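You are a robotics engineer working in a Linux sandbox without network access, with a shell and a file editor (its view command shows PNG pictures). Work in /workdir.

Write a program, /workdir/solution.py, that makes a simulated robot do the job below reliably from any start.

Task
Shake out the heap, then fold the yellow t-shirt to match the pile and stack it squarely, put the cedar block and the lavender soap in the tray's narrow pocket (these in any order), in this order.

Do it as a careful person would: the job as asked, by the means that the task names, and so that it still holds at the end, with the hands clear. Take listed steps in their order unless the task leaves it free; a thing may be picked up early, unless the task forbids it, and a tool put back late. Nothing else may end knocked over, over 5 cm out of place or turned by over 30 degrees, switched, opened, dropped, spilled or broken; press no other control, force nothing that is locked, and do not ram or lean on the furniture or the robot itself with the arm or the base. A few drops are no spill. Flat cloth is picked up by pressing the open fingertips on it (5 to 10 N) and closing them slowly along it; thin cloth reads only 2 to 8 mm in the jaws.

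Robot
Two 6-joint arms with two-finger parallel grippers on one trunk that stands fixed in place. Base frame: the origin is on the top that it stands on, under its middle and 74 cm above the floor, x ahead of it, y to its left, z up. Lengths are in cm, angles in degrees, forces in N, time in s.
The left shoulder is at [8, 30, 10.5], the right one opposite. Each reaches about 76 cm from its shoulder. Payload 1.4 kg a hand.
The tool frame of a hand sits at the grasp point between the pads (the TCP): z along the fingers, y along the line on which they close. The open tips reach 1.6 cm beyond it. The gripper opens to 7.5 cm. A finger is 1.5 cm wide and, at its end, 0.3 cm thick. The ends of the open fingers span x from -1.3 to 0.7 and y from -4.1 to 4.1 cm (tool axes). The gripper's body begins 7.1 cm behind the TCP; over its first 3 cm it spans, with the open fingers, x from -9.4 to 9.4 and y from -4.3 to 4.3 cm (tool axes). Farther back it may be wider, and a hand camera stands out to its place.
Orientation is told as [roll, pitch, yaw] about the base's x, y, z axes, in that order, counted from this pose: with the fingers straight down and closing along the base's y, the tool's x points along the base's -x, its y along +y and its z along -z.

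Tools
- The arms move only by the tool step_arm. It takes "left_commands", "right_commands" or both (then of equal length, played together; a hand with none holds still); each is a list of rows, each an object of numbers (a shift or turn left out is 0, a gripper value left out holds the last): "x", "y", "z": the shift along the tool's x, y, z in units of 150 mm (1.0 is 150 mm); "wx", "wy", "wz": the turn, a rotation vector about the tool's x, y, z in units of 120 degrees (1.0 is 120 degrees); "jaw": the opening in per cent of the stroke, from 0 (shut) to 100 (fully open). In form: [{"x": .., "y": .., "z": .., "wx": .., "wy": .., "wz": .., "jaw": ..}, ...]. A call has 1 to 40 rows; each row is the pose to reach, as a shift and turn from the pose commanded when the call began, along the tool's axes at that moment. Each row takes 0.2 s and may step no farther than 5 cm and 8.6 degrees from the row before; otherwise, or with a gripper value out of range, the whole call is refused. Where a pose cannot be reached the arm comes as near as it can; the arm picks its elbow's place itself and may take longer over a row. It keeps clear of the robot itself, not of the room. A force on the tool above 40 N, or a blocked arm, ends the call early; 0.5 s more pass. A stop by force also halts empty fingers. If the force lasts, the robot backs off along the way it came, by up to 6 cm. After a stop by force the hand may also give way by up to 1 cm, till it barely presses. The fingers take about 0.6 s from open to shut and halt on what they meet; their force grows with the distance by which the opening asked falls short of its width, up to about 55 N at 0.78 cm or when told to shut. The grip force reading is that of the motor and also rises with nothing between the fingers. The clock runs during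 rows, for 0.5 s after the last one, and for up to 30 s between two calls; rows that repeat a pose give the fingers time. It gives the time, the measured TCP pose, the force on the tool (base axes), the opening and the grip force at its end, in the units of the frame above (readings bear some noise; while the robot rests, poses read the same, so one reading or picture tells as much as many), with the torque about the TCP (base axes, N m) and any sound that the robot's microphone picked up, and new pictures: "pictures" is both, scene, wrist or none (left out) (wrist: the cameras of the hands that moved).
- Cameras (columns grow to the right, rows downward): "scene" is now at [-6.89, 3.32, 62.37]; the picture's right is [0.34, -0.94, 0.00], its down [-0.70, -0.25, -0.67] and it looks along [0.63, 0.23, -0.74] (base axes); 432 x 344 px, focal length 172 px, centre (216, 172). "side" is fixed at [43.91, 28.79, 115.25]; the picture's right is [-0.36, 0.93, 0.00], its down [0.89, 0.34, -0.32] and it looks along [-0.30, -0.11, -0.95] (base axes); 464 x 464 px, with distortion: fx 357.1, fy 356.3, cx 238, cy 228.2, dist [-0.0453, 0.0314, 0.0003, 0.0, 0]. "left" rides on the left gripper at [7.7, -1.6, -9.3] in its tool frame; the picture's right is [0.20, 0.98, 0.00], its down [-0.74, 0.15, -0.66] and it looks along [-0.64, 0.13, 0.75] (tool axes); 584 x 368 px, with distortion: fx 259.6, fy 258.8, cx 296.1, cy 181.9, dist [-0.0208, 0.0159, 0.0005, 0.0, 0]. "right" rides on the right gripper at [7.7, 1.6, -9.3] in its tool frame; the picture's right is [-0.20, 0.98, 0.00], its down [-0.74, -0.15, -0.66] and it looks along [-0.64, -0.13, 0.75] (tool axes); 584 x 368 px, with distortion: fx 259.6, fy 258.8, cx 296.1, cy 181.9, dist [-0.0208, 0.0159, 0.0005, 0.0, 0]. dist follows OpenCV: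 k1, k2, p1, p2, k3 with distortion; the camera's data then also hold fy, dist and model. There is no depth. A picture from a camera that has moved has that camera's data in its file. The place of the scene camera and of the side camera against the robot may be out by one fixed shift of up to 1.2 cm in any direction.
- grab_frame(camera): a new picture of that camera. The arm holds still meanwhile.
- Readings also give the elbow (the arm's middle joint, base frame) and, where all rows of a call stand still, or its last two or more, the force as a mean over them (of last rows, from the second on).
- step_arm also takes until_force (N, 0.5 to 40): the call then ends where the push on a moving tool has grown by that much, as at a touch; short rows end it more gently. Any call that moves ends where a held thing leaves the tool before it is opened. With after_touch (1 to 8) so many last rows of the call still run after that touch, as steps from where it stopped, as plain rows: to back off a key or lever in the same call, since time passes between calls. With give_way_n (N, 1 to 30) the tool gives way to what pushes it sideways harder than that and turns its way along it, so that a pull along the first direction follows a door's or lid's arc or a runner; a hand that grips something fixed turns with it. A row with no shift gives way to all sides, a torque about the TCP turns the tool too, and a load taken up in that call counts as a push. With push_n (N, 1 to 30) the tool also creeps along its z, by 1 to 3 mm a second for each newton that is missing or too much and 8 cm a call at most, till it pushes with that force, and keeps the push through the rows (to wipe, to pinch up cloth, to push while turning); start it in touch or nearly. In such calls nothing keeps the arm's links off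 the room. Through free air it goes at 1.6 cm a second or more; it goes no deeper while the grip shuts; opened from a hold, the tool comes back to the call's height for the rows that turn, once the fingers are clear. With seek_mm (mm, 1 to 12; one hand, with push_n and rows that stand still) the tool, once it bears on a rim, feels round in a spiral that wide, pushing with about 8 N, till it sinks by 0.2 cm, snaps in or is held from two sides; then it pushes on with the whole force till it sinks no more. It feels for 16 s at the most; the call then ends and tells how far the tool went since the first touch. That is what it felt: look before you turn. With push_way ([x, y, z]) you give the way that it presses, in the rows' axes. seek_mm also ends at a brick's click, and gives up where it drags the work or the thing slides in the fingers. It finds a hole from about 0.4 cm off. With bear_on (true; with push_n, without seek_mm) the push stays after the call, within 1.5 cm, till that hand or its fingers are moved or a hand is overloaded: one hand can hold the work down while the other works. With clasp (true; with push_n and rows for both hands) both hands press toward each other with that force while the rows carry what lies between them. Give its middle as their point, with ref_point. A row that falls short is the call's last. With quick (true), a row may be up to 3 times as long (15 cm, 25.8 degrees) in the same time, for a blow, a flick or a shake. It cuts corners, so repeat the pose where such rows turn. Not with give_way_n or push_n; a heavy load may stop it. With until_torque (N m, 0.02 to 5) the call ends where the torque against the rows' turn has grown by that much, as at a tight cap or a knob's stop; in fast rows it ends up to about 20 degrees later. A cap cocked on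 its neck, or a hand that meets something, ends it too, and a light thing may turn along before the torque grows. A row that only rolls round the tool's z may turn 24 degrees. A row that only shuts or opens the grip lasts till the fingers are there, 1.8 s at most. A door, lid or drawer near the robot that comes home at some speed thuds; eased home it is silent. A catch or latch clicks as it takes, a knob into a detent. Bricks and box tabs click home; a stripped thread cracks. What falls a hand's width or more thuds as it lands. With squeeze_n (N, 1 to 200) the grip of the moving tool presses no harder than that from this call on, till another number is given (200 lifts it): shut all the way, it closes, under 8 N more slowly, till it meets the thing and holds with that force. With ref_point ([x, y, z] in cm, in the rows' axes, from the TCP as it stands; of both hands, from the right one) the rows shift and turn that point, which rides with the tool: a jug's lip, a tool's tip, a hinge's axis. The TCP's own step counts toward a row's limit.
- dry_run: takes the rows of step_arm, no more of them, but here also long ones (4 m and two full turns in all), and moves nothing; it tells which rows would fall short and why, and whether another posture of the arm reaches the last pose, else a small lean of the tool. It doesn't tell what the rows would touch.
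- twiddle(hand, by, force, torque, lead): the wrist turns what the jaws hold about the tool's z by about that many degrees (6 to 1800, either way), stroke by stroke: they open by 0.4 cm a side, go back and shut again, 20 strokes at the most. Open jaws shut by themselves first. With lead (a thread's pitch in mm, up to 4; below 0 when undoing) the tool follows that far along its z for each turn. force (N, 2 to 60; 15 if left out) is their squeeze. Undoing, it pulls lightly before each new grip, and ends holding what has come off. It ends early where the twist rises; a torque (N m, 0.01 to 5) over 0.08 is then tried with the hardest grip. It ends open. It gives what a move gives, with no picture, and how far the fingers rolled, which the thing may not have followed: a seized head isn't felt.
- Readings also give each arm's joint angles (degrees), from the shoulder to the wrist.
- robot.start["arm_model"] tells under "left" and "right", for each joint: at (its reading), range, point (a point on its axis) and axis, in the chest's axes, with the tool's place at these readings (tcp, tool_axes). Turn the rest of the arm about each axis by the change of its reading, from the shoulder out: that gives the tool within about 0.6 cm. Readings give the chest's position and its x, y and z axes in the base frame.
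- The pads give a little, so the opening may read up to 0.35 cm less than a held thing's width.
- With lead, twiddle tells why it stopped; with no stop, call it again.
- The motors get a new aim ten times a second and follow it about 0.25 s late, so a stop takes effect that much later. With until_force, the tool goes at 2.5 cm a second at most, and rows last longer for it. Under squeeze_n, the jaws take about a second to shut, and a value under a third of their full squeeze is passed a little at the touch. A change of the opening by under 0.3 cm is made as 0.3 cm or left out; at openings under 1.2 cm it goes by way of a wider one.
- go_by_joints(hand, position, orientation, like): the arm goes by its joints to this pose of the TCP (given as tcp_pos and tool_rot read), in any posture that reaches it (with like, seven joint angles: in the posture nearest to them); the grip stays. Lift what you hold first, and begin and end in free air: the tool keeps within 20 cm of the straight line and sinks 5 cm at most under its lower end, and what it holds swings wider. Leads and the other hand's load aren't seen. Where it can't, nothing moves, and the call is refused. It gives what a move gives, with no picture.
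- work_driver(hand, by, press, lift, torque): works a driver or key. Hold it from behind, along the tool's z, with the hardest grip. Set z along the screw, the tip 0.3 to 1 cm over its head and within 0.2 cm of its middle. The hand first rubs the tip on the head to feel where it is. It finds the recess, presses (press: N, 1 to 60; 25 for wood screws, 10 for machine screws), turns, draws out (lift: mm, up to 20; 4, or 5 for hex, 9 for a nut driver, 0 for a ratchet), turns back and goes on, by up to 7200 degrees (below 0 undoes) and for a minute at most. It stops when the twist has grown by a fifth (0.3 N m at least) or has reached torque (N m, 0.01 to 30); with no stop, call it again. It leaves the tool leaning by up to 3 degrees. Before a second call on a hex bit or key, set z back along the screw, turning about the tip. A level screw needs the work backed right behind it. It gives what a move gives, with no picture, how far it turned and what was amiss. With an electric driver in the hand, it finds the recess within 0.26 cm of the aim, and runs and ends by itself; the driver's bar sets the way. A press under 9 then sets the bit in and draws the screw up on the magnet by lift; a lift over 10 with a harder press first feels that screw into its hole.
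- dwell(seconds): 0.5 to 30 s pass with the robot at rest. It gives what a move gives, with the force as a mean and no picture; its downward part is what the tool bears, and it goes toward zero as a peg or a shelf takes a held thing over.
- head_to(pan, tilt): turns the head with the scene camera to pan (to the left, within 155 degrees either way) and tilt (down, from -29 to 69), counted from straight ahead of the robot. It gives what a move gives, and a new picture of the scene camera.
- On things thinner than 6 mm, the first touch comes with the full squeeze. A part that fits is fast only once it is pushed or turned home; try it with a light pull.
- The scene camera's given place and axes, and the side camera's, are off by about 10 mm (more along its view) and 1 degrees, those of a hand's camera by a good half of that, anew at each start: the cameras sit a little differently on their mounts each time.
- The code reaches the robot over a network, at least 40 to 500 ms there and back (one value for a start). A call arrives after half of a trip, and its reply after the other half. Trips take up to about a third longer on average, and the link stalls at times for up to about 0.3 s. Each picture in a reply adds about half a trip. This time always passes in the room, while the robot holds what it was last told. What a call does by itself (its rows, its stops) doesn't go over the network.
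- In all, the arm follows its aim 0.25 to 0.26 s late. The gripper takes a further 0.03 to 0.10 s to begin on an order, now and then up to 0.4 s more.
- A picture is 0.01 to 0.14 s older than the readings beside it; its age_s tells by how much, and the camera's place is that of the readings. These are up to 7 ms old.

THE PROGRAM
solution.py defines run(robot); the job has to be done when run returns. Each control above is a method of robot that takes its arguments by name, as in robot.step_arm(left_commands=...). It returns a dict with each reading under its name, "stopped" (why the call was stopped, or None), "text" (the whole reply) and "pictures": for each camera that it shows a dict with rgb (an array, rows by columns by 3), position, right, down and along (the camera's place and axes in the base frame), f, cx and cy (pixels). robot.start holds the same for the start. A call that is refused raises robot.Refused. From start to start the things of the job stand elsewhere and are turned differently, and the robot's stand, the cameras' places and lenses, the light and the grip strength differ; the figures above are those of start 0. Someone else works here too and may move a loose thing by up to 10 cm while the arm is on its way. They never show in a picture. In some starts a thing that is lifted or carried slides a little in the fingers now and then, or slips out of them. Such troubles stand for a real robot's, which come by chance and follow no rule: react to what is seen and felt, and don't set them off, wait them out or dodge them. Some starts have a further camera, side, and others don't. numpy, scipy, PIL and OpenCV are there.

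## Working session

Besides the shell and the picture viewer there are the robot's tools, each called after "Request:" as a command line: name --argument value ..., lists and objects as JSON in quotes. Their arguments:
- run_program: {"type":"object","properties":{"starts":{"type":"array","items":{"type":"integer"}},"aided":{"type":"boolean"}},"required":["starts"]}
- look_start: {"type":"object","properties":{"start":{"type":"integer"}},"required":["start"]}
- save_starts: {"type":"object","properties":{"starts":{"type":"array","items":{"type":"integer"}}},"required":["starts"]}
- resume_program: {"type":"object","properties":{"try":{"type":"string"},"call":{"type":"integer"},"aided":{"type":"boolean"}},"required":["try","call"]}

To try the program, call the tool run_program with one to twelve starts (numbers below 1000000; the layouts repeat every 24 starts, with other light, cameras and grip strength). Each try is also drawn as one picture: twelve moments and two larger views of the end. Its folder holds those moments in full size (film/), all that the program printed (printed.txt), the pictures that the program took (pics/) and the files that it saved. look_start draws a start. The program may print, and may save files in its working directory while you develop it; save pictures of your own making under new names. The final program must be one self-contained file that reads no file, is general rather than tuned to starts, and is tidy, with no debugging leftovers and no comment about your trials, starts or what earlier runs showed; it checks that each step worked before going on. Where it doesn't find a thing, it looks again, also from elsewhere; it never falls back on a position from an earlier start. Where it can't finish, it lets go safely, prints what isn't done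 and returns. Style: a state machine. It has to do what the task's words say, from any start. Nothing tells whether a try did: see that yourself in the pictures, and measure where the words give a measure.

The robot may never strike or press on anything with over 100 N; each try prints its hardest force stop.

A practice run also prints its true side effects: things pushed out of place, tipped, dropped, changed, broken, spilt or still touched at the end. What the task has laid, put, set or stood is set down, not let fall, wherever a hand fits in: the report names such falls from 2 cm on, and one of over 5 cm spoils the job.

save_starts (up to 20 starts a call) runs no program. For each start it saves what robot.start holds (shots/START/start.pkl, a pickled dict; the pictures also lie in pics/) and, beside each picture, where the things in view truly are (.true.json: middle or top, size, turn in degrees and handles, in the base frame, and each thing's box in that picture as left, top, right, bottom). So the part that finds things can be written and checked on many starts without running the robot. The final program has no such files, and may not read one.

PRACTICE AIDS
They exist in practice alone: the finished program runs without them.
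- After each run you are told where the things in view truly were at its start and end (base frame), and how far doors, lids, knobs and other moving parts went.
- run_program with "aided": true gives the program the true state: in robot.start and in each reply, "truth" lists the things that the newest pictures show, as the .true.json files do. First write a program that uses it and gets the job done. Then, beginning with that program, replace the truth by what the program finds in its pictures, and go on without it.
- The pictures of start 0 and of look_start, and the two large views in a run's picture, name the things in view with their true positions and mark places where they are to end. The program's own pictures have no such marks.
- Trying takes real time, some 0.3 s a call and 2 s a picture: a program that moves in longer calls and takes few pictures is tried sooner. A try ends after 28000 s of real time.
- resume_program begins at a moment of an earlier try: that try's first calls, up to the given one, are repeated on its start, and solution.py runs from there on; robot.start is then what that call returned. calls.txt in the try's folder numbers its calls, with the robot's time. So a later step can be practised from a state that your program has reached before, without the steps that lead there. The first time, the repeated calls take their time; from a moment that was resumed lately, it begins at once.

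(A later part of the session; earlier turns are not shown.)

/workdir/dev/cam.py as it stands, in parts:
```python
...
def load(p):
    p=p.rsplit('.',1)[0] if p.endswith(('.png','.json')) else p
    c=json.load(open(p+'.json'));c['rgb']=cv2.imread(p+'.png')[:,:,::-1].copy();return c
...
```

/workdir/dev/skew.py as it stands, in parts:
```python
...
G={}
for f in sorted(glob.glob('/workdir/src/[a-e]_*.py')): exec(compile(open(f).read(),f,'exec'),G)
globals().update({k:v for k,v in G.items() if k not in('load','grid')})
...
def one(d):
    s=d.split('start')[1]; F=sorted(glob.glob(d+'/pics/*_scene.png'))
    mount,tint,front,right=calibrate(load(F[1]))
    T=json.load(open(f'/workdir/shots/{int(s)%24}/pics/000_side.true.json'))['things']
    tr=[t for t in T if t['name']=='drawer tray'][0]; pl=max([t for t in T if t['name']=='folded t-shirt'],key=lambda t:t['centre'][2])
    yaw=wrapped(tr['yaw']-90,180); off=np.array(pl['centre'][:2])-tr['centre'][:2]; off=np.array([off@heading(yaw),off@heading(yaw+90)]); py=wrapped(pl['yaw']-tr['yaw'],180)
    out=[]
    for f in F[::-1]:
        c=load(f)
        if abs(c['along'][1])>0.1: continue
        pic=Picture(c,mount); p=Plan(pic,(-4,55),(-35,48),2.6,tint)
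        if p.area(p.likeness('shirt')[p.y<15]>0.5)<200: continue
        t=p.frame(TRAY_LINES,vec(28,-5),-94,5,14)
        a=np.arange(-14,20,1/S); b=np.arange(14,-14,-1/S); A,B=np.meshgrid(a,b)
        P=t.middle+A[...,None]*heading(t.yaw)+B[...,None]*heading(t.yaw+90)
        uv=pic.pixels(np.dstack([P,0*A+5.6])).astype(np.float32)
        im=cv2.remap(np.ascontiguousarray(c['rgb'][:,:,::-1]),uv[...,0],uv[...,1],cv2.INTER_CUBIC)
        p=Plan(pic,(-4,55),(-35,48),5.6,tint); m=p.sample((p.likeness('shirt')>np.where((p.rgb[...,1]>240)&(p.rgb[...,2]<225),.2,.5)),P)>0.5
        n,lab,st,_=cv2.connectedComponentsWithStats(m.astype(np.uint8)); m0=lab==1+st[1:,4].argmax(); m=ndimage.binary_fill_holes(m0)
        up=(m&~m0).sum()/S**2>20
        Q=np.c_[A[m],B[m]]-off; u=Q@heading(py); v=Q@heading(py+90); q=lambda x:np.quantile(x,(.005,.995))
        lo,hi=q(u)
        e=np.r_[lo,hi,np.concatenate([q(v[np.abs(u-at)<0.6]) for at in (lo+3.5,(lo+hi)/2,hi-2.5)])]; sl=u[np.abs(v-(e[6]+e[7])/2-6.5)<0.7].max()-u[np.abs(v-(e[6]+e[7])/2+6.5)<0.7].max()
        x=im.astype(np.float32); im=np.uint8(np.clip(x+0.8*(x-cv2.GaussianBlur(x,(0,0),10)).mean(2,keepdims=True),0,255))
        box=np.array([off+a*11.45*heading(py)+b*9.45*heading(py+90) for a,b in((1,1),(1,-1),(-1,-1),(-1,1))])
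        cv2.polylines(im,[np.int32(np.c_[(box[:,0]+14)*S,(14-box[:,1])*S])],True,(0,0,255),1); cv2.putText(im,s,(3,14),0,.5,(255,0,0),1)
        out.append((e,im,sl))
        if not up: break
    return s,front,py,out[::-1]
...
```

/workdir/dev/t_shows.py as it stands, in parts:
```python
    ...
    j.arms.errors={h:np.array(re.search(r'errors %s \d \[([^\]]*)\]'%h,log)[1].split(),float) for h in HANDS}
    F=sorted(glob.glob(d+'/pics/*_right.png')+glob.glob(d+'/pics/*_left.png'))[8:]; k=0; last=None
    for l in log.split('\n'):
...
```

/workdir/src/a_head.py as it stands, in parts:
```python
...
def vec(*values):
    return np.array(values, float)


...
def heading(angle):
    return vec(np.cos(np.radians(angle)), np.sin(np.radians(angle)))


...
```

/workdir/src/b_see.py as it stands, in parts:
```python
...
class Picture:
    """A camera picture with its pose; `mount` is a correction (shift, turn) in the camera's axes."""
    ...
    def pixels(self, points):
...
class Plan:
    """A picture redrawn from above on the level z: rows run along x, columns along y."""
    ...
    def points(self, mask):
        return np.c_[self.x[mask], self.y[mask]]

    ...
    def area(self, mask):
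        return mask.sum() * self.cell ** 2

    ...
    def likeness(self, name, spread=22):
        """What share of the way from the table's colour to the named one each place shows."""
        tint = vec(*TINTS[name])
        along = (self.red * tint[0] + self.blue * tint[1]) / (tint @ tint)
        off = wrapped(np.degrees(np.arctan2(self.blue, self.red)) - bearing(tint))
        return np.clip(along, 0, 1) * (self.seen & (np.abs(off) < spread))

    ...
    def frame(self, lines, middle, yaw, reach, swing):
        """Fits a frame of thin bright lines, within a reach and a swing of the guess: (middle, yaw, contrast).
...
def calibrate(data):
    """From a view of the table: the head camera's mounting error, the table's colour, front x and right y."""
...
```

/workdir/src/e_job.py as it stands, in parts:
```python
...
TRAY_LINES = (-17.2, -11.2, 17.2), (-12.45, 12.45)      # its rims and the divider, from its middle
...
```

View /workdir/out/a.png

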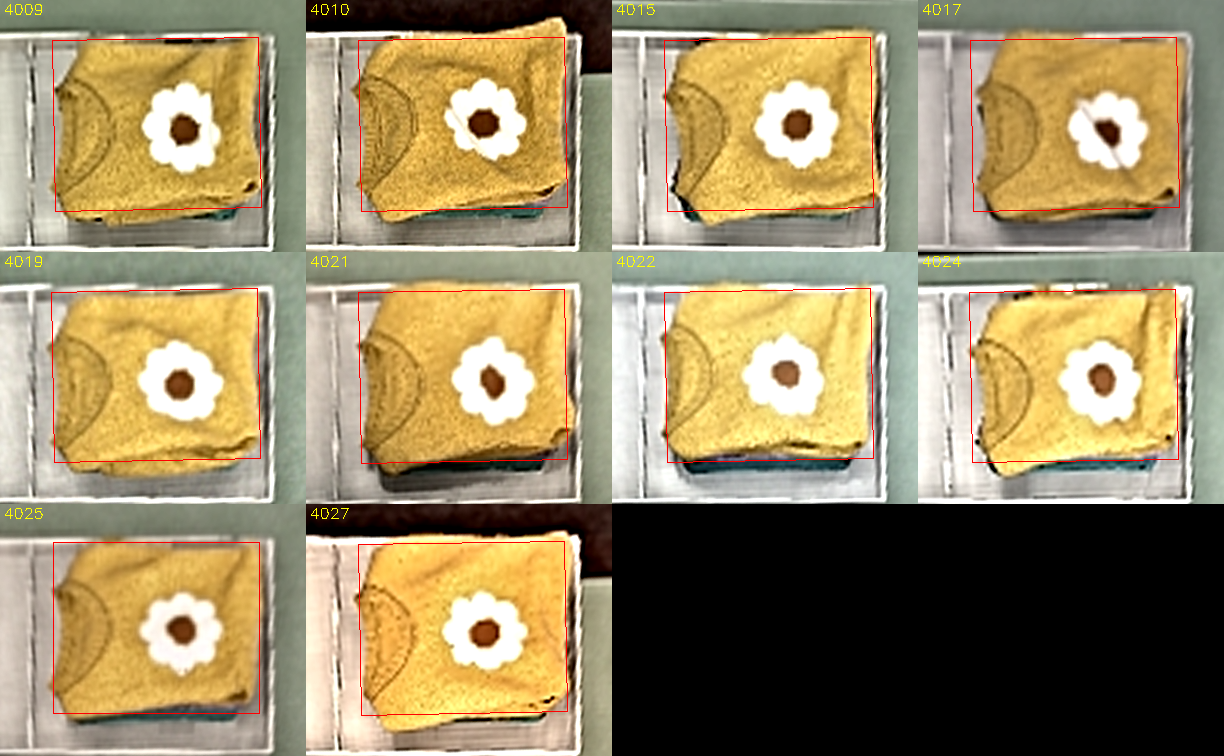

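Request:
run_program --starts '[5016,5019,5020,5021,5023,5024,5028,5035,5036,5039]' --aided false

```text
start 5016: the program ran to its end; ended at 397 s after 144 calls; force stops 0; side effects: none; picture: runs/060_start5016/film.png
truly, at the start (base frame, cm): yellow t-shirt middle [27.8, 14.9, 3.2], its own corners (two of the hem, then the upper outer ends) [[35.7, 15.4, 0.1], [28.5, 14.5, 0.1], [22.8, 24.7, 0.1], [33.3, 7.2, 0.1]], the middle of its top edge [19.4, 17.1, 0.5], 20% lying open; cedar block middle [36.3, -16.6, 1.0], turned 81.0 degrees; tray's narrow pocket top [16.3, 63.0, 0.4], turned 90.0 degrees; lavender soap middle [28.9, -13.7, 1.0], turned 62.0 degrees; folded t-shirt middle [33.9, 63.2, 3.6], turned 91.0 degrees; folded t-shirt middle [33.1, 63.1, 1.5], turned 89.0 degrees; drawer tray middle [30.5, 63.0, 1.3], turned 90.0 degrees
truly, at the end (base frame, cm): yellow t-shirt middle [36.3, 63.2, 6.0], its own corners (two of the hem, then the upper outer ends) [[29.0, 60.6, 5.1], [31.3, 70.5, 5.2], [32.4, 59.0, 5.9], [32.5, 68.9, 6.5]], the middle of its top edge [23.5, 64.1, 4.2], 29% lying open; cedar block middle [18.0, 67.0, 1.5], turned 86.0 degrees; tray's narrow pocket top [17.9, 64.1, 0.4], turned 87.0 degrees; lavender soap middle [17.4, 59.4, 1.5], turned 86.0 degrees
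The shirt's edges lie within 0.6 cm of the pile's.

start 5019: the program ran to its end; ended at 403 s after 155 calls; force stops 0; side effects: none; picture: runs/060_start5019/film.png
truly, at the start (base frame, cm): yellow t-shirt middle [37.3, 10.1, 3.2], its own corners (two of the hem, then the upper outer ends) [[45.1, 11.1, 0.1], [38.0, 9.7, 0.1], [31.6, 19.5, 0.1], [43.3, 2.8, 0.1]], the middle of its top edge [28.7, 11.7, 0.5], 20% lying open; cedar block middle [38.6, -17.5, 1.0], turned 89.0 degrees; tray's narrow pocket top [13.2, 63.1, 0.4], turned 92.0 degrees; lavender soap middle [28.6, -15.5, 1.0], turned 103.0 degrees; folded t-shirt middle [30.7, 64.0, 3.6], turned 93.0 degrees; folded t-shirt middle [29.7, 63.7, 1.5], turned 91.0 degrees; drawer tray middle [27.4, 63.6, 1.3], turned 92.0 degrees
truly, at the end (base frame, cm): yellow t-shirt middle [33.0, 63.7, 5.8], its own corners (two of the hem, then the upper outer ends) [[24.7, 62.6, 5.3], [25.2, 69.5, 5.2], [29.2, 58.8, 5.6], [28.3, 66.7, 6.6]], the middle of its top edge [21.1, 62.9, 4.8], 28% lying open; cedar block middle [14.4, 67.5, 1.5], turned -89.0 degrees; tray's narrow pocket top [14.4, 63.6, 0.4], turned 90.0 degrees; lavender soap middle [14.2, 59.9, 1.5], turned -88.0 degrees
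clear_area: the block does not show between the fingers
The shirt's edges lie within 0.8 cm of the pile's.

start 5020: the program ran to its end; ended at 398 s after 143 calls; force stops 0; side effects: none; picture: runs/060_start5020/film.png
truly, at the start (base frame, cm): yellow t-shirt middle [24.5, 0.6, 3.2], its own corners (two of the hem, then the upper outer ends) [[31.5, 4.3, 0.1], [25.3, 0.6, 0.1], [15.9, 7.5, 0.1], [32.7, -4.1, 0.1]], the middle of its top edge [16.0, -0.8, 0.5], 21% lying open; cedar block middle [32.2, -18.3, 1.0], turned 82.0 degrees; tray's narrow pocket top [9.9, 58.2, 0.4], turned 90.0 degrees; lavender soap middle [24.0, -23.9, 1.0], turned 102.0 degrees; folded t-shirt middle [27.5, 58.3, 3.6], turned 90.0 degrees; folded t-shirt middle [26.7, 58.2, 1.5], turned 89.0 degrees; drawer tray middle [24.1, 58.1, 1.3], turned 90.0 degrees
truly, at the end (base frame, cm): yellow t-shirt middle [29.6, 57.6, 5.9], its own corners (two of the hem, then the upper outer ends) [[22.0, 53.0, 5.1], [22.8, 63.6, 5.5], [26.0, 53.6, 6.4], [24.8, 61.9, 6.3]], the middle of its top edge [17.1, 57.8, 4.8], 29% lying open; cedar block middle [10.1, 62.2, 1.5], turned 89.0 degrees; tray's narrow pocket top [10.4, 58.2, 0.4], turned 89.0 degrees; lavender soap middle [9.5, 54.6, 1.5], turned -91.0 degrees
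The shirt's edges lie within 1.3 cm of the pile's.

start 5021: the program ran to its end; ended at 409 s after 153 calls; force stops 0; side effects: none; picture: runs/060_start5021/film.png
truly, at the start (base frame, cm): yellow t-shirt middle [22.5, 1.1, 3.2], its own corners (two of the hem, then the upper outer ends) [[30.4, 0.5, 0.1], [23.1, 0.7, 0.1], [18.8, 11.5, 0.1], [26.9, -7.2, 0.1]], the middle of its top edge [14.5, 4.4, 0.5], 21% lying open; cedar block middle [33.6, -22.3, 1.0], turned 118.0 degrees; tray's narrow pocket top [10.7, 58.2, 0.4], turned 91.0 degrees; lavender soap middle [22.1, -19.7, 1.0], turned 118.0 degrees; folded t-shirt middle [28.3, 58.6, 3.6], turned 91.0 degrees; folded t-shirt middle [27.5, 58.4, 1.5], turned 90.0 degrees; drawer tray middle [24.9, 58.4, 1.3], turned 91.0 degrees
truly, at the end (base frame, cm): yellow t-shirt middle [30.2, 58.6, 5.9], its own corners (two of the hem, then the upper outer ends) [[22.9, 57.8, 5.4], [25.3, 68.0, 6.1], [25.7, 53.5, 6.2], [24.0, 63.5, 6.1]], the middle of its top edge [17.8, 59.0, 4.4], 28% lying open; cedar block middle [12.0, 62.9, 1.5], turned -93.0 degrees; tray's narrow pocket top [12.0, 59.0, 0.4], turned 88.0 degrees; lavender soap middle [11.3, 55.2, 1.5], turned -94.0 degrees
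take_left_sleeve: the fingers caught too little cloth
The shirt's edges lie within 0.8 cm of the pile's.

start 5023: the program ran to its end; ended at 412 s after 140 calls; force stops 0; side effects: none; picture: runs/060_start5023/film.png
truly, at the start (base frame, cm): yellow t-shirt middle [19.6, 3.9, 3.2], its own corners (two of the hem, then the upper outer ends) [[27.5, 3.1, 0.1], [20.3, 3.5, 0.1], [16.4, 14.5, 0.1], [23.8, -4.6, 0.1]], the middle of its top edge [11.8, 7.6, 0.5], 21% lying open; cedar block middle [34.1, -22.0, 1.0], turned 88.0 degrees; tray's narrow pocket top [11.3, 58.0, 0.4], turned 90.0 degrees; lavender soap middle [20.8, -22.2, 1.0], turned 81.0 degrees; folded t-shirt middle [28.9, 58.2, 3.6], turned 91.0 degrees; folded t-shirt middle [28.1, 58.1, 1.5], turned 89.0 degrees; drawer tray middle [25.5, 58.0, 1.3], turned 90.0 degrees
truly, at the end (base frame, cm): yellow t-shirt middle [31.1, 58.1, 5.9], its own corners (two of the hem, then the upper outer ends) [[23.7, 58.4, 5.4], [24.3, 64.5, 5.5], [27.3, 53.5, 6.3], [25.9, 63.7, 6.3]], the middle of its top edge [18.8, 57.6, 4.8], 28% lying open; cedar block middle [12.1, 63.3, 1.5], turned 87.0 degrees; tray's narrow pocket top [12.4, 59.2, 0.4], turned 87.0 degrees; lavender soap middle [11.7, 55.6, 1.5], turned 88.0 degrees
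The shirt's edges lie within 0.9 cm of the pile's.

start 5024: the program ran to its end; ended at 401 s after 143 calls; force stops 0; side effects: none; picture: runs/060_start5024/film.png
truly, at the start (base frame, cm): yellow t-shirt middle [35.0, -0.3, 3.2], its own corners (two of the hem, then the upper outer ends) [[43.0, -0.5, 0.1], [35.7, -0.7, 0.1], [31.0, 10.0, 0.1], [39.8, -8.4, 0.1]], the middle of its top edge [26.9, 2.7, 0.5], 20% lying open; cedar block middle [36.6, -24.4, 1.0], turned 73.0 degrees; tray's narrow pocket top [13.3, 53.0, 0.4], turned 90.0 degrees; lavender soap middle [28.6, -26.4, 1.0], turned 76.0 degrees; folded t-shirt middle [30.9, 53.3, 3.6], turned 91.0 degrees; folded t-shirt middle [30.1, 53.1, 1.5], turned 89.0 degrees; drawer tray middle [27.5, 53.1, 1.3], turned 90.0 degrees
truly, at the end (base frame, cm): yellow t-shirt middle [33.3, 53.0, 5.9], its own corners (two of the hem, then the upper outer ends) [[28.7, 50.4, 5.2], [27.7, 62.2, 5.9], [30.7, 48.6, 6.4], [26.1, 59.4, 5.2]], the middle of its top edge [20.5, 54.0, 4.8], 29% lying open; cedar block middle [14.1, 57.3, 1.5], turned 88.0 degrees; tray's narrow pocket top [14.5, 53.6, 0.4], turned 88.0 degrees; lavender soap middle [13.5, 49.7, 1.5], turned 89.0 degrees
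The shirt's edges lie within 0.9 cm of the pile's.

start 5028: the program ran to its end; ended at 390 s after 155 calls; force stops 0; side effects: none; picture: runs/060_start5028/film.png
truly, at the start (base frame, cm): yellow t-shirt middle [28.9, -11.4, 3.2], its own corners (two of the hem, then the upper outer ends) [[36.4, -13.8, 0.1], [29.4, -11.9, 0.1], [27.9, -0.4, 0.1], [31.2, -20.5, 0.1]], the middle of its top edge [21.9, -6.2, 0.5], 20% lying open; cedar block middle [39.6, -33.1, 1.0], turned 76.0 degrees; tray's narrow pocket top [15.8, 44.0, 0.4], turned 89.0 degrees; lavender soap middle [28.3, -35.6, 1.0], turned 84.0 degrees; folded t-shirt middle [33.3, 44.0, 3.6], turned 90.0 degrees; folded t-shirt middle [32.6, 43.9, 1.5], turned 88.0 degrees; drawer tray middle [30.0, 43.8, 1.3], turned 89.0 degrees
truly, at the end (base frame, cm): yellow t-shirt middle [35.6, 43.5, 5.8], its own corners (two of the hem, then the upper outer ends) [[27.0, 41.2, 5.4], [26.7, 52.0, 5.1], [33.1, 39.1, 5.6], [30.2, 49.7, 5.8]], the middle of its top edge [23.7, 43.0, 4.8], 29% lying open; cedar block middle [16.2, 53.0, 1.5], turned 88.0 degrees; tray's narrow pocket top [16.3, 44.4, 0.4], turned 88.0 degrees; lavender soap middle [16.2, 45.2, 1.5], turned 88.0 degrees
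The shirt's edges lie within 1.8 cm of the pile's.
hand_over: a thing slipped from the right hand
hand_over: a thing slipped from the right hand

start 5035: the program ran to its end; ended at 465 s after 160 calls; force stops 0; side effects: none; picture: runs/060_start5035/film.png
truly, at the start (base frame, cm): yellow t-shirt middle [18.6, 9.1, 3.2], its own corners (two of the hem, then the upper outer ends) [[26.3, 11.1, 0.1], [19.3, 8.9, 0.1], [11.8, 17.8, 0.1], [25.5, 2.7, 0.1]], the middle of its top edge [9.9, 9.7, 0.5], 21% lying open; cedar block middle [22.8, -15.7, 1.0], turned 73.0 degrees; tray's narrow pocket top [1.3, 63.0, 0.4], turned 90.0 degrees; lavender soap middle [14.6, -17.6, 1.0], turned 84.0 degrees; folded t-shirt middle [18.9, 63.2, 3.6], turned 91.0 degrees; folded t-shirt middle [18.1, 63.1, 1.5], turned 89.0 degrees; drawer tray middle [15.5, 63.0, 1.3], turned 90.0 degrees
truly, at the end (base frame, cm): yellow t-shirt middle [21.3, 63.2, 5.9], its own corners (two of the hem, then the upper outer ends) [[14.1, 62.3, 5.4], [13.0, 69.5, 5.6], [18.0, 60.8, 6.2], [14.8, 64.8, 6.4]], the middle of its top edge [9.4, 64.0, 4.8], 29% lying open; cedar block middle [1.5, 68.0, 1.5], turned 87.0 degrees; tray's narrow pocket top [2.2, 64.2, 0.4], turned 88.0 degrees; lavender soap middle [1.0, 60.3, 1.5], turned -92.0 degrees
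The shirt's edges lie within 1.5 cm of the pile's.

start 5036: the program ran to its end; ended at 429 s after 162 calls; force stops 0; side effects: none; picture: runs/060_start5036/film.png
truly, at the start (base frame, cm): yellow t-shirt middle [17.0, 6.7, 3.2], its own corners (two of the hem, then the upper outer ends) [[25.0, 6.6, 0.1], [17.7, 6.3, 0.1], [12.7, 16.8, 0.1], [22.0, -1.3, 0.1]], the middle of its top edge [8.8, 9.5, 0.5], 20% lying open; cedar block middle [34.6, -18.4, 1.0], turned 73.0 degrees; tray's narrow pocket top [11.3, 58.0, 0.4], turned 90.0 degrees; lavender soap middle [22.0, -20.5, 1.0], turned 73.0 degrees; folded t-shirt middle [28.9, 58.2, 3.6], turned 91.0 degrees; folded t-shirt middle [28.1, 58.1, 1.5], turned 89.0 degrees; drawer tray middle [25.5, 58.0, 1.3], turned 90.0 degrees
truly, at the end (base frame, cm): yellow t-shirt middle [31.2, 57.0, 5.8], its own corners (two of the hem, then the upper outer ends) [[23.3, 55.5, 5.1], [23.4, 62.6, 5.3], [29.2, 52.9, 5.9], [25.5, 63.0, 6.3]], the middle of its top edge [18.7, 57.9, 4.8], 29% lying open; cedar block middle [12.3, 61.4, 1.5], turned 88.0 degrees; tray's narrow pocket top [12.3, 58.0, 0.4], turned 88.0 degrees; lavender soap middle [11.8, 53.9, 1.5], turned 88.0 degrees
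fold_half: the fingers caught too little cloth
The shirt's edges lie within 1.1 cm of the pile's.

start 5039: the program ran to its end; ended at 393 s after 144 calls; force stops 0; side effects: none; picture: runs/060_start5039/film.png
truly, at the start (base frame, cm): yellow t-shirt middle [20.8, 2.1, 3.2], its own corners (two of the hem, then the upper outer ends) [[28.2, -0.8, 0.1], [21.3, 1.5, 0.1], [20.5, 13.1, 0.1], [22.6, -7.2, 0.1]], the middle of its top edge [14.2, 7.7, 0.5], 21% lying open; cedar block middle [32.9, -22.5, 1.0], turned 86.0 degrees; tray's narrow pocket top [11.9, 58.0, 0.4], turned 91.0 degrees; lavender soap middle [23.5, -23.9, 1.0], turned 79.0 degrees; folded t-shirt middle [29.5, 58.6, 3.6], turned 92.0 degrees; folded t-shirt middle [28.6, 58.4, 1.5], turned 91.0 degrees; drawer tray middle [26.1, 58.3, 1.3], turned 91.0 degrees
truly, at the end (base frame, cm): yellow t-shirt middle [32.0, 57.7, 5.9], its own corners (two of the hem, then the upper outer ends) [[23.7, 56.9, 5.4], [24.1, 64.8, 5.6], [29.5, 53.6, 5.9], [25.6, 63.5, 5.9]], the middle of its top edge [20.4, 57.2, 4.8], 28% lying open; cedar block middle [12.7, 61.5, 1.5], turned 89.0 degrees; tray's narrow pocket top [12.8, 58.0, 0.4], turned 89.0 degrees; lavender soap middle [12.6, 53.8, 1.5], turned 91.0 degrees
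The shirt's edges lie within 1.6 cm of the pile's.
```

```bash
cd /workdir/dev; cmp ../solution.py sol_060.py && echo same; rm -f ../out/a.png; WRIST=1 python3 final2.py 060 5016 5019 5020 5021 5023 5024 5028 5035 5036 5039; grep -n -i -E "dbg|open\(|pickle|trial|run [0-9]|start [0-9]" ../solution.py | head
```

```text
same
5016 c+0.6 f-0.5 R-0.6 L-0.2 23.0x18.2 f0.95
5019 c-0.3 f-0.1 R+0.4 L+0.6 22.5x19.9 f0.94
5020 c-0.4 f+0.1 R+0.7 L+0.7 22.7x20.3 f0.96
5021 c+0.3 f-0.3 R-1.0 L+1.4 22.9x19.4 f0.93
5023 c-0.3 f-0.0 R+0.5 L+0.1 22.6x19.5 f0.93
5024 c+0.4 f+0.0 R+0.8 L+0.5 23.3x20.2 f0.93
5028 c-1.1 f+0.2 R+1.2 L+0.2 22.0x20.2 f0.94
5035 c-0.7 f+0.3 R+1.0 L+0.9 22.5x20.8 f0.95
5036 c-0.1 f+0.1 R+0.5 L+0.0 22.9x19.4 f0.96
5039 c-1.4 f+0.4 R+0.4 L+0.5 22.0x19.7 f0.92
221:    trials = np.vstack([middle + shifts + scale * (holes[:, :2] - middle) @ np.array([heading(turn), heading(turn + 90)])
224:    for hole, place in zip(holes, trials[np.sqrt(plan.sample(plan.smooth(spots, 0.2), trials)).sum(1).argmax()]):
256:        trial = Picture(data, mount)
257:        plates = trial.places(ends, PLATE_Z) - [(np.mean(PLATE_X), side * PLATE_Y) for side in (1, -1)]
258:        xs, ys = trial.places(front, 0)[:, 0], trial.places(right, 0)[:, 1]
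430:    trials = Rotation.from_rotvec((pivot[:, None] * leans[:, None]).reshape(-1, 3)).as_matrix()
431:    spare = joint_margin(hand, poses[:, None, :3], trials.reshape(len(poses), -1, 3, 3) @ upright[:, None]) - 3
```

View /workdir/out/a.png

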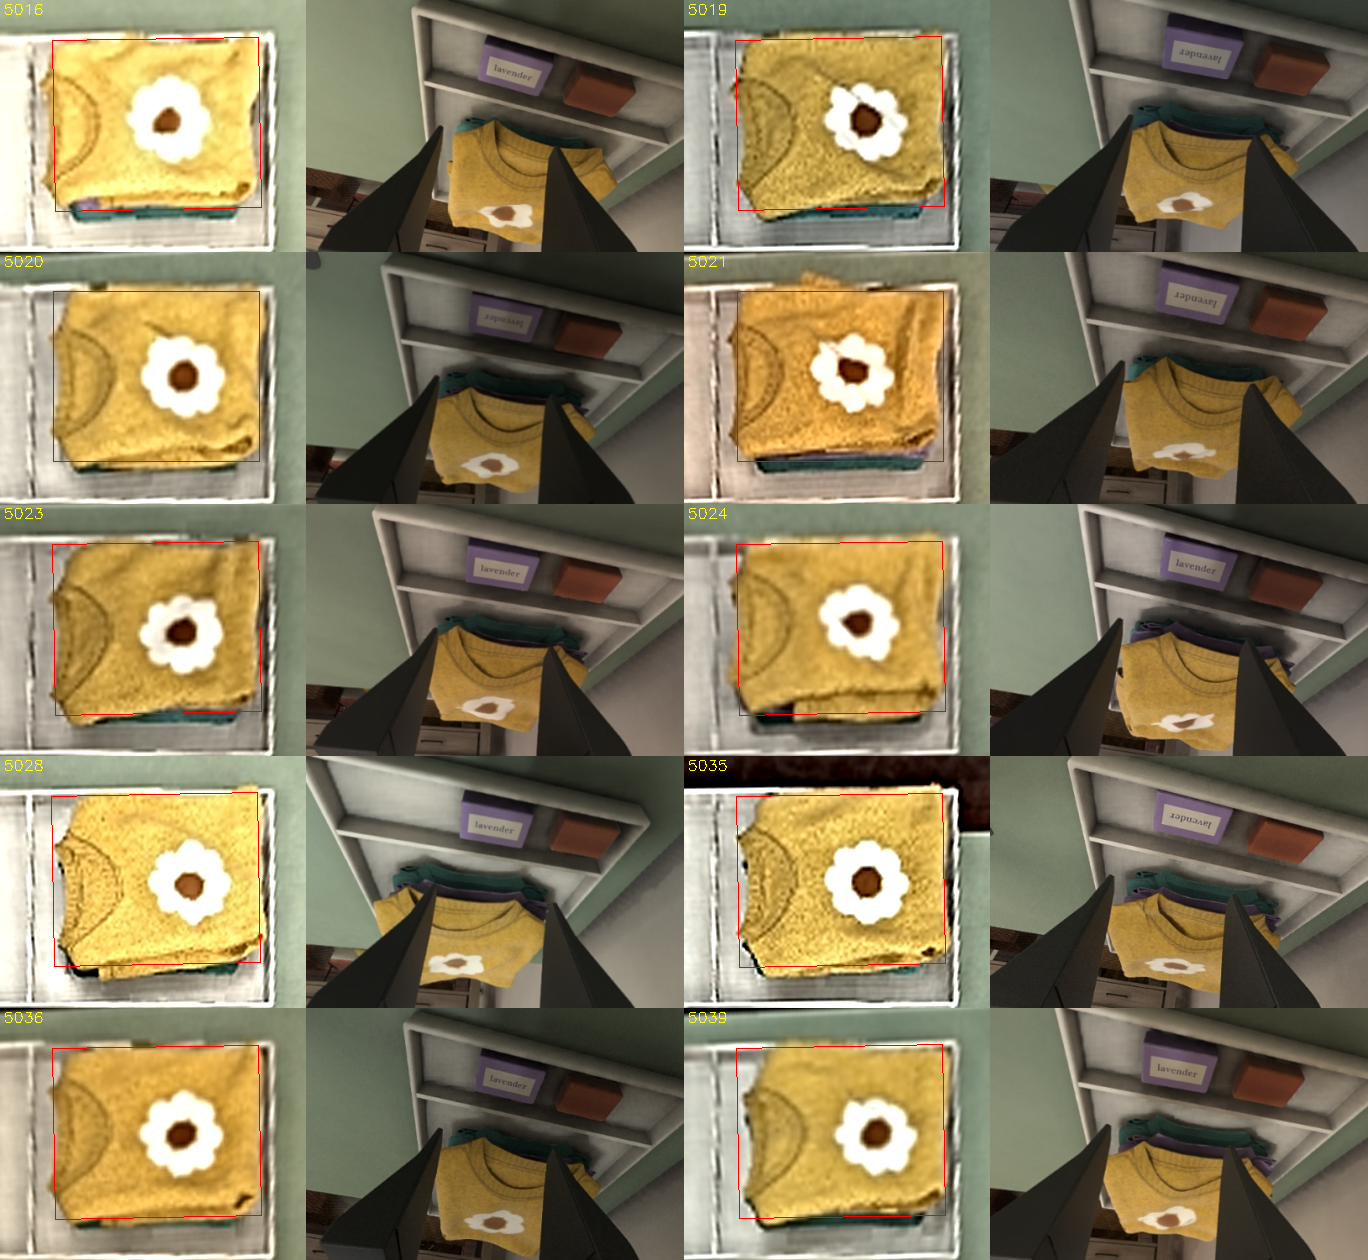

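```bash
cd /workdir/dev; rm -f ../out/a.png; python3 - <<'E'
import glob,cv2,os,numpy as np
from cam import load
G={}
for f in sorted(glob.glob('/workdir/src/[a-e]_*.py')): exec(compile(open(f).read(),f,'exec'),G)
globals().update({k:v for k,v in G.items() if k not in('load','grid')})
R=[];S=16
for s,mid,hem in ((5021,(30.2,58.6),(25.3,68.0,6.1)),(5024,(33.3,53.0),(27.7,62.2,5.9))):
    d=f'/workdir/runs/060_start{s}'; F=sorted(glob.glob(d+'/pics/*_scene.png')); mount,tint,front,right=calibrate(load(F[1])); L=[]
    near=None
    for f in F[::-1]:
        c=load(f)
        if abs(c['along'][1])>0.1: continue
        p=Plan(Picture(c,mount),(-4,55),(-35,48),5.6,tint); m=(p.likeness('shirt')>0.5)&(p.y<15)
        if p.area(m)>200: near=(c,p.points(m).mean(0),p.frame(TRAY_LINES,vec(28,-5),-94,5,14).yaw); break
    for c,q,yaw in (near,(load(F[-1]),vec(*mid),-2)):
        pic=Picture(c,mount); a=np.arange(-14,14,1/S); b=np.arange(13,-13,-1/S); A,B=np.meshgrid(a,b)
        P=q+A[...,None]*heading(yaw)+B[...,None]*heading(yaw+90)
        uv=pic.pixels(np.dstack([P,0*A+5.8])).astype(np.float32)
        im=cv2.remap(np.ascontiguousarray(c['rgb'][:,:,::-1]),uv[...,0],uv[...,1],cv2.INTER_CUBIC)
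        x=im.astype(np.float32); im=np.uint8(np.clip(x+1.0*(x-cv2.GaussianBlur(x,(0,0),20)).mean(2,keepdims=True),0,255))
        for k in range(0,26): cv2.line(im,(0,k*S),(8+8*(k%5==0),k*S),(255,0,0),1)
        cv2.putText(im,str(s),(20,14),0,.5,(0,0,255),1); L.append(im)
    w=cv2.imread(sorted(glob.glob(d+'/pics/*_left.png'))[-1])[100:330,200:470]; L.append(cv2.resize(cv2.convertScaleAbs(w,alpha=1.4),(488,416),interpolation=cv2.INTER_CUBIC))
    R.append(np.hstack(L))
cv2.imwrite('/workdir/out/a.png',np.vstack(R))
E
```

```text
(no output)
```

View /workdir/out/a.png

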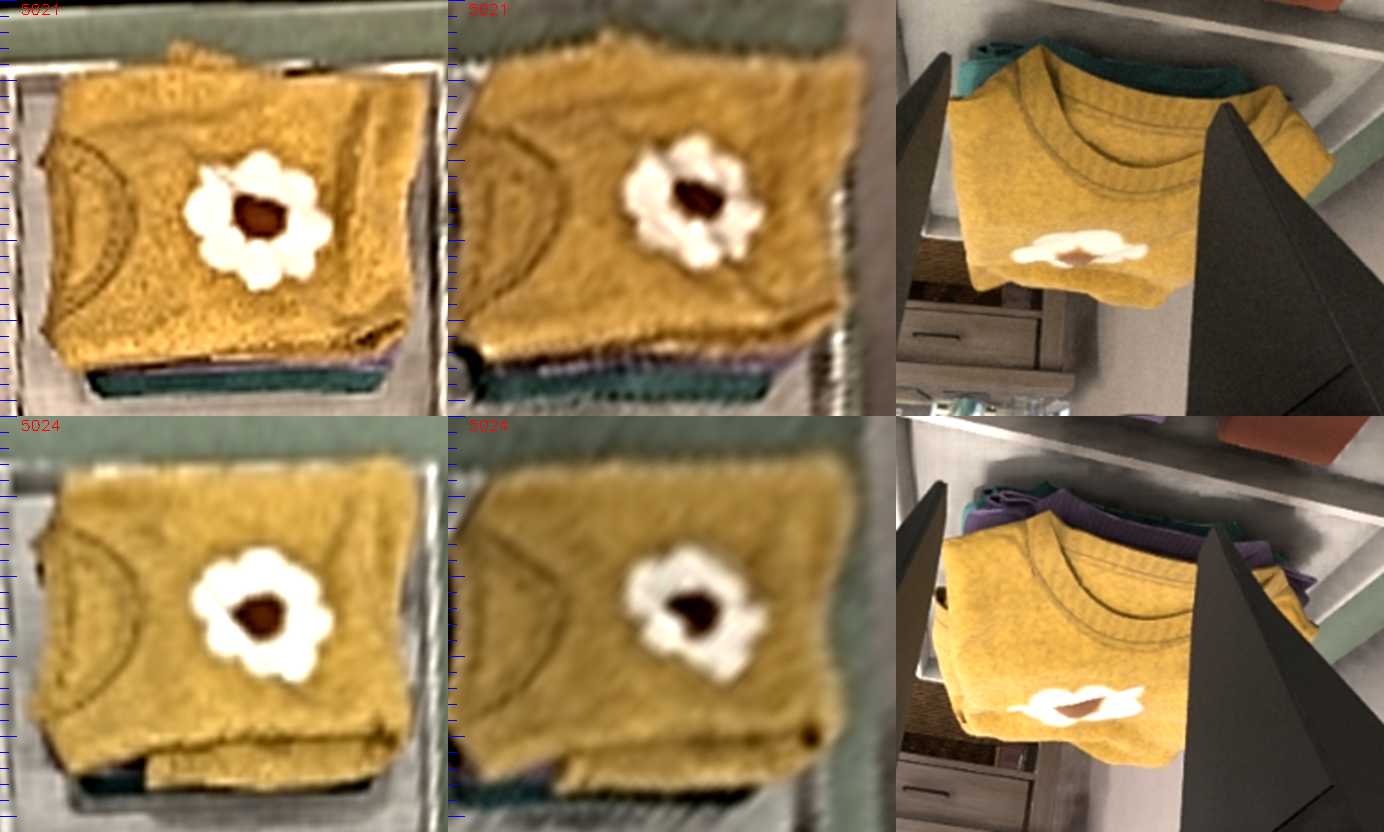

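```bash
cd /workdir/runs; for d in 060_start*; do echo $d $(stat -c %y $d/solution.py $(ls -tr $d/pics/*.png | head -1) $(ls -t $d/pics/*.png | head -1) $d/printed.txt | cut -c12-19 | tr '\n' ' '); done; for r in 047 049 043; do for d in ${r}_start*; do echo $d $(grep -o -E "t=[0-9.]+ real=[0-9]+" $d/log.txt | tail -1); done; done; for d in 055_start*; do grep -o -E "t=[0-9.]+ real=[0-9]+" $d/log.txt | tail -1; done | tr '\n' ';'
```

```text
060_start5016 08:58:10 00:00:00 00:00:00 09:29:54
060_start5019 08:57:43 00:00:00 00:00:00 09:25:57
060_start5020 08:57:43 00:00:00 00:00:00 09:27:29
060_start5021 08:58:10 00:00:00 00:00:00 09:29:43
060_start5023 08:57:43 00:00:00 00:00:00 09:25:57
060_start5024 08:57:43 00:00:00 00:00:00 09:28:54
060_start5028 08:58:08 00:00:00 00:00:00 09:30:06
060_start5035 08:57:43 00:00:00 00:00:00 09:32:24
060_start5036 08:58:10 00:00:00 00:00:00 09:29:16
060_start5039 08:57:44 00:00:00 00:00:00 09:29:59
047_start0
047_start24
049_start0
049_start24
049_start48
049_start72
043_start0
043_start24
043_start48
t=421.2 real=2188;t=458.3 real=2375;t=493.7 real=2234;t=474.7 real=2334;t=466.3 real=2461;t=462.7 real=2441;t=390.2 real=2299;t=440.9 real=2339;t=524.6 real=2427;t=420.5 real=2194;t=417.2 real=2208;t=552.3 real=2674;
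```

Request:
run_program --starts '[5041,5042,5046,5049,5053,5057]' --aided false

```text
start 5041: the program ran to its end; ended at 424 s after 154 calls; force stops 0; side effects: none; picture: runs/061_start5041/film.png
truly, at the start (base frame, cm): yellow t-shirt middle [36.9, 11.7, 3.2], its own corners (two of the hem, then the upper outer ends) [[44.7, 10.2, 0.1], [37.5, 11.2, 0.1], [34.5, 22.4, 0.1], [40.4, 2.9, 0.1]], the middle of its top edge [29.3, 15.9, 0.5], 20% lying open; cedar block middle [36.6, -17.8, 1.0], turned 92.0 degrees; tray's narrow pocket top [16.3, 63.0, 0.4], turned 90.0 degrees; lavender soap middle [26.5, -16.6, 1.0], turned 67.0 degrees; folded t-shirt middle [33.9, 63.2, 3.6], turned 91.0 degrees; folded t-shirt middle [33.1, 63.1, 1.5], turned 89.0 degrees; drawer tray middle [30.5, 63.0, 1.3], turned 90.0 degrees
truly, at the end (base frame, cm): yellow t-shirt middle [36.5, 62.8, 5.9], its own corners (two of the hem, then the upper outer ends) [[27.3, 62.9, 5.4], [28.6, 68.2, 5.4], [32.2, 58.6, 5.8], [32.1, 67.0, 6.2]], the middle of its top edge [24.9, 62.0, 4.8], 26% lying open; cedar block middle [17.5, 66.9, 1.5], turned 88.0 degrees; tray's narrow pocket top [17.6, 63.2, 0.4], turned 88.0 degrees; lavender soap middle [17.3, 59.3, 1.5], turned 89.0 degrees
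clear_area: a thing slipped from the right hand
The shirt's edges lie within 1.1 cm of the pile's.

start 5042: the program ran to its end; ended at 427 s after 165 calls; force stops 0; side effects: none; picture: runs/061_start5042/film.png
truly, at the start (base frame, cm): yellow t-shirt middle [13.9, 5.1, 3.2], its own corners (two of the hem, then the upper outer ends) [[21.8, 5.5, 0.1], [14.6, 4.7, 0.1], [9.0, 15.0, 0.1], [19.3, -2.7, 0.1]], the middle of its top edge [5.5, 7.4, 0.5], 20% lying open; cedar block middle [23.2, -14.5, 1.0], turned 89.0 degrees; tray's narrow pocket top [1.3, 63.0, 0.4], turned 90.0 degrees; lavender soap middle [13.6, -18.6, 1.0], turned 63.0 degrees; folded t-shirt middle [18.9, 63.2, 3.6], turned 91.0 degrees; folded t-shirt middle [18.1, 63.1, 1.5], turned 89.0 degrees; drawer tray middle [15.5, 63.0, 1.3], turned 90.0 degrees
truly, at the end (base frame, cm): yellow t-shirt middle [20.9, 62.4, 5.8], its own corners (two of the hem, then the upper outer ends) [[11.8, 60.8, 5.6], [11.8, 68.9, 5.7], [19.3, 60.3, 5.7], [15.2, 65.3, 6.1]], the middle of its top edge [9.6, 62.7, 4.8], 28% lying open; cedar block middle [1.4, 67.1, 1.5], turned 88.0 degrees; tray's narrow pocket top [1.9, 63.3, 0.4], turned 89.0 degrees; lavender soap middle [0.9, 59.6, 1.5], turned -92.0 degrees
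The shirt's edges lie within 1.5 cm of the pile's.

start 5046: the program ran to its end; ended at 375 s after 150 calls; force stops 0; side effects: none; picture: runs/061_start5046/film.png
truly, at the start (base frame, cm): yellow t-shirt middle [14.8, 3.4, 3.2], its own corners (two of the hem, then the upper outer ends) [[22.7, 3.4, 0.1], [15.4, 3.0, 0.1], [10.3, 13.5, 0.1], [19.9, -4.6, 0.1]], the middle of its top edge [6.5, 6.1, 0.5], 20% lying open; cedar block middle [26.1, -18.9, 1.0], turned 100.0 degrees; tray's narrow pocket top [8.4, 58.7, 0.4], turned 91.0 degrees; lavender soap middle [18.1, -24.0, 1.0], turned 90.0 degrees; folded t-shirt middle [26.0, 59.1, 3.6], turned 91.0 degrees; folded t-shirt middle [25.2, 58.9, 1.5], turned 90.0 degrees; drawer tray middle [22.6, 58.9, 1.3], turned 91.0 degrees
truly, at the end (base frame, cm): yellow t-shirt middle [28.6, 58.5, 6.0], its own corners (two of the hem, then the upper outer ends) [[21.7, 57.6, 5.3], [21.3, 64.3, 5.2], [24.7, 57.5, 5.9], [22.9, 62.0, 6.5]], the middle of its top edge [16.1, 58.3, 4.8], 27% lying open; cedar block middle [9.5, 63.6, 1.5], turned -91.0 degrees; tray's narrow pocket top [9.5, 59.3, 0.4], turned 89.0 degrees; lavender soap middle [9.1, 55.8, 1.5], turned 87.0 degrees
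The shirt's edges lie within 1.0 cm of the pile's.

start 5049: the program ran to its end; ended at 366 s after 140 calls; force stops 0; side effects: none; picture: runs/061_start5049/film.png
truly, at the start (base frame, cm): yellow t-shirt middle [33.5, 8.4, 3.2], its own corners (two of the hem, then the upper outer ends) [[41.4, 7.8, 0.1], [34.1, 8.0, 0.1], [29.9, 18.8, 0.1], [37.9, 0.1, 0.1]], the middle of its top edge [25.5, 11.8, 0.5], 21% lying open; cedar block middle [39.7, -13.0, 1.0], turned 90.0 degrees; tray's narrow pocket top [16.3, 63.0, 0.4], turned 90.0 degrees; lavender soap middle [27.1, -13.1, 1.0], turned 85.0 degrees; folded t-shirt middle [33.9, 63.2, 3.6], turned 91.0 degrees; folded t-shirt middle [33.1, 63.1, 1.5], turned 89.0 degrees; drawer tray middle [30.5, 63.0, 1.3], turned 90.0 degrees
truly, at the end (base frame, cm): yellow t-shirt middle [37.1, 62.9, 5.9], its own corners (two of the hem, then the upper outer ends) [[30.6, 62.7, 5.3], [29.4, 71.4, 5.5], [35.1, 57.9, 5.9], [30.5, 68.2, 5.8]], the middle of its top edge [24.7, 63.3, 4.8], 29% lying open; cedar block middle [18.2, 67.0, 1.5], turned 88.0 degrees; tray's narrow pocket top [17.9, 63.6, 0.4], turned 88.0 degrees; lavender soap middle [17.7, 59.2, 1.5], turned 90.0 degrees
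The shirt's edges lie within 1.2 cm of the pile's.

start 5053: the program ran to its end; ended at 431 s after 176 calls; force stops 1, the hardest at 40 N; side effects: none; picture: runs/061_start5053/film.png
truly, at the start (base frame, cm): yellow t-shirt middle [30.5, -0.4, 3.2], its own corners (two of the hem, then the upper outer ends) [[37.9, 2.6, 0.1], [31.3, -0.5, 0.1], [22.6, 7.4, 0.1], [38.2, -5.9, 0.1]], the middle of its top edge [21.9, -1.0, 0.5], 21% lying open; cedar block middle [37.9, -25.5, 1.0], turned 116.0 degrees; tray's narrow pocket top [16.3, 53.0, 0.4], turned 90.0 degrees; lavender soap middle [28.1, -23.2, 1.0], turned 97.0 degrees; folded t-shirt middle [33.9, 53.2, 3.6], turned 91.0 degrees; folded t-shirt middle [33.1, 53.1, 1.5], turned 89.0 degrees; drawer tray middle [30.5, 53.0, 1.3], turned 90.0 degrees
truly, at the end (base frame, cm): yellow t-shirt middle [36.0, 53.4, 6.0], its own corners (two of the hem, then the upper outer ends) [[29.2, 51.6, 5.4], [28.6, 60.8, 5.6], [32.8, 49.6, 6.1], [30.3, 59.9, 6.3]], the middle of its top edge [23.5, 54.7, 4.5], 28% lying open; cedar block middle [18.0, 56.9, 1.5], turned -93.0 degrees; tray's narrow pocket top [17.7, 53.3, 0.4], turned 88.0 degrees; lavender soap middle [17.4, 49.3, 1.5], turned -93.0 degrees
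take_hem: the fingers caught too little cloth
stack: the fingers caught too little cloth
The shirt's edges lie within 0.5 cm of the pile's.
hand_over: the block does not show between the fingers

start 5057: the program ran to its end; ended at 422 s after 158 calls; force stops 0; side effects: none; picture: runs/061_start5057/film.png
truly, at the start (base frame, cm): yellow t-shirt middle [25.6, 12.6, 3.2], its own corners (two of the hem, then the upper outer ends) [[32.9, 15.8, 0.1], [26.4, 12.5, 0.1], [17.6, 20.2, 0.1], [33.4, 7.3, 0.1]], the middle of its top edge [17.0, 11.9, 0.5], 20% lying open; cedar block middle [37.2, -17.1, 1.0], turned 110.0 degrees; tray's narrow pocket top [13.0, 64.5, 0.4], turned 88.0 degrees; lavender soap middle [29.3, -15.1, 1.0], turned 108.0 degrees; folded t-shirt middle [30.6, 64.0, 3.6], turned 88.0 degrees; folded t-shirt middle [29.9, 64.0, 1.5], turned 87.0 degrees; drawer tray middle [27.2, 63.9, 1.3], turned 88.0 degrees
truly, at the end (base frame, cm): yellow t-shirt middle [34.0, 63.8, 5.8], its own corners (two of the hem, then the upper outer ends) [[25.1, 59.6, 5.1], [28.3, 69.3, 5.3], [27.8, 58.7, 6.0], [29.0, 68.3, 6.0]], the middle of its top edge [21.6, 64.6, 4.8], 29% lying open; cedar block middle [14.7, 68.9, 1.5], turned -95.0 degrees; tray's narrow pocket top [14.8, 65.4, 0.4], turned 85.0 degrees; lavender soap middle [14.3, 61.6, 1.5], turned -96.0 degrees
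clear_area: a thing slipped from the right hand
The shirt's edges lie within 0.9 cm of the pile's.
```

```bash
cd /workdir/dev; cmp ../solution.py sol_060.py && echo same; rm -f ../out/a.png; WRIST=1 python3 final2.py 061 5041 5042 5046 5049 5053 5057
```

```text
same
5041 c-1.0 f+0.2 R-0.2 L+0.2 22.2x19.0 f0.91
5042 c-1.2 f+0.1 R+0.9 L-0.1 21.8x19.7 f0.96
5046 c-0.3 f+0.4 R+0.6 L-0.3 23.0x19.2 f0.91
5049 c-0.4 f+0.3 R+0.6 L+0.7 22.8x20.2 f0.93
5053 c+0.6 f-0.5 R-1.0 L+1.2 23.0x19.1 f0.94
5057 c-0.3 f+0.5 R+0.4 L+0.8 23.1x20.1 f0.90
```

View /workdir/out/a.png

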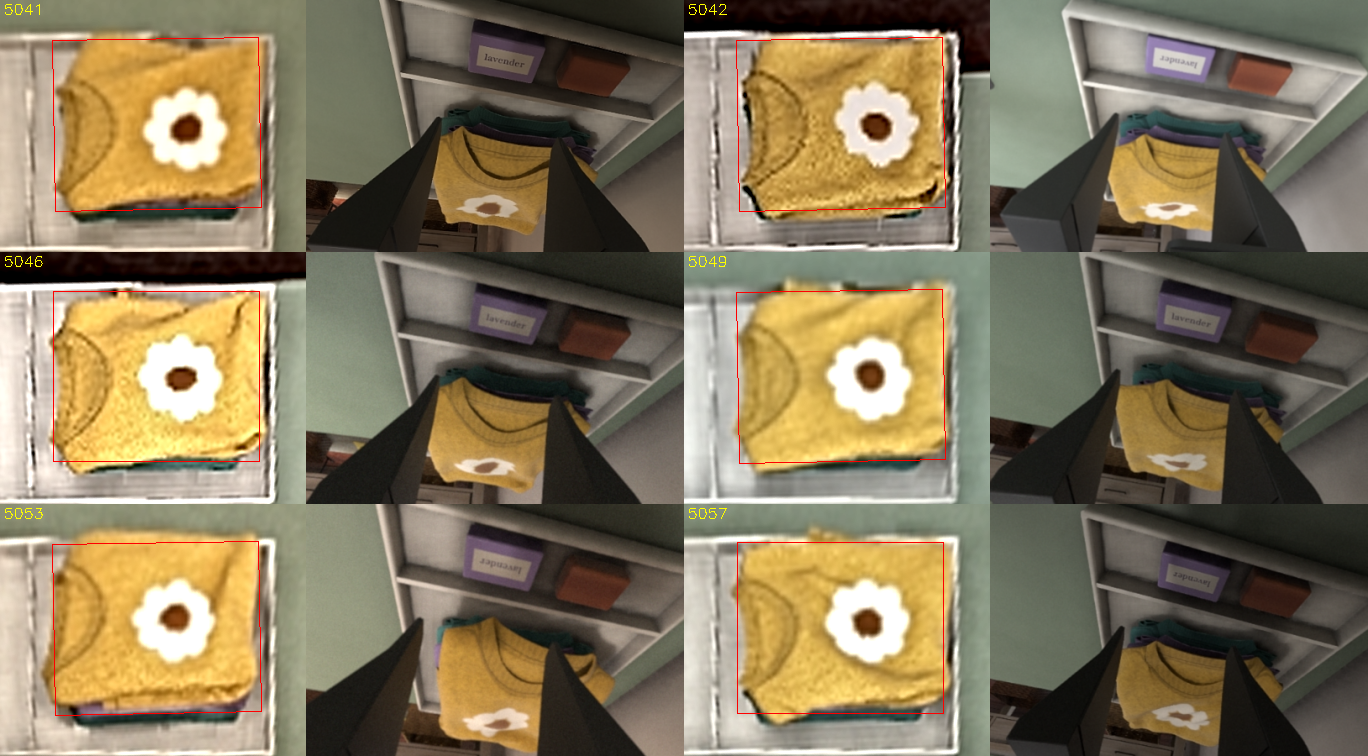

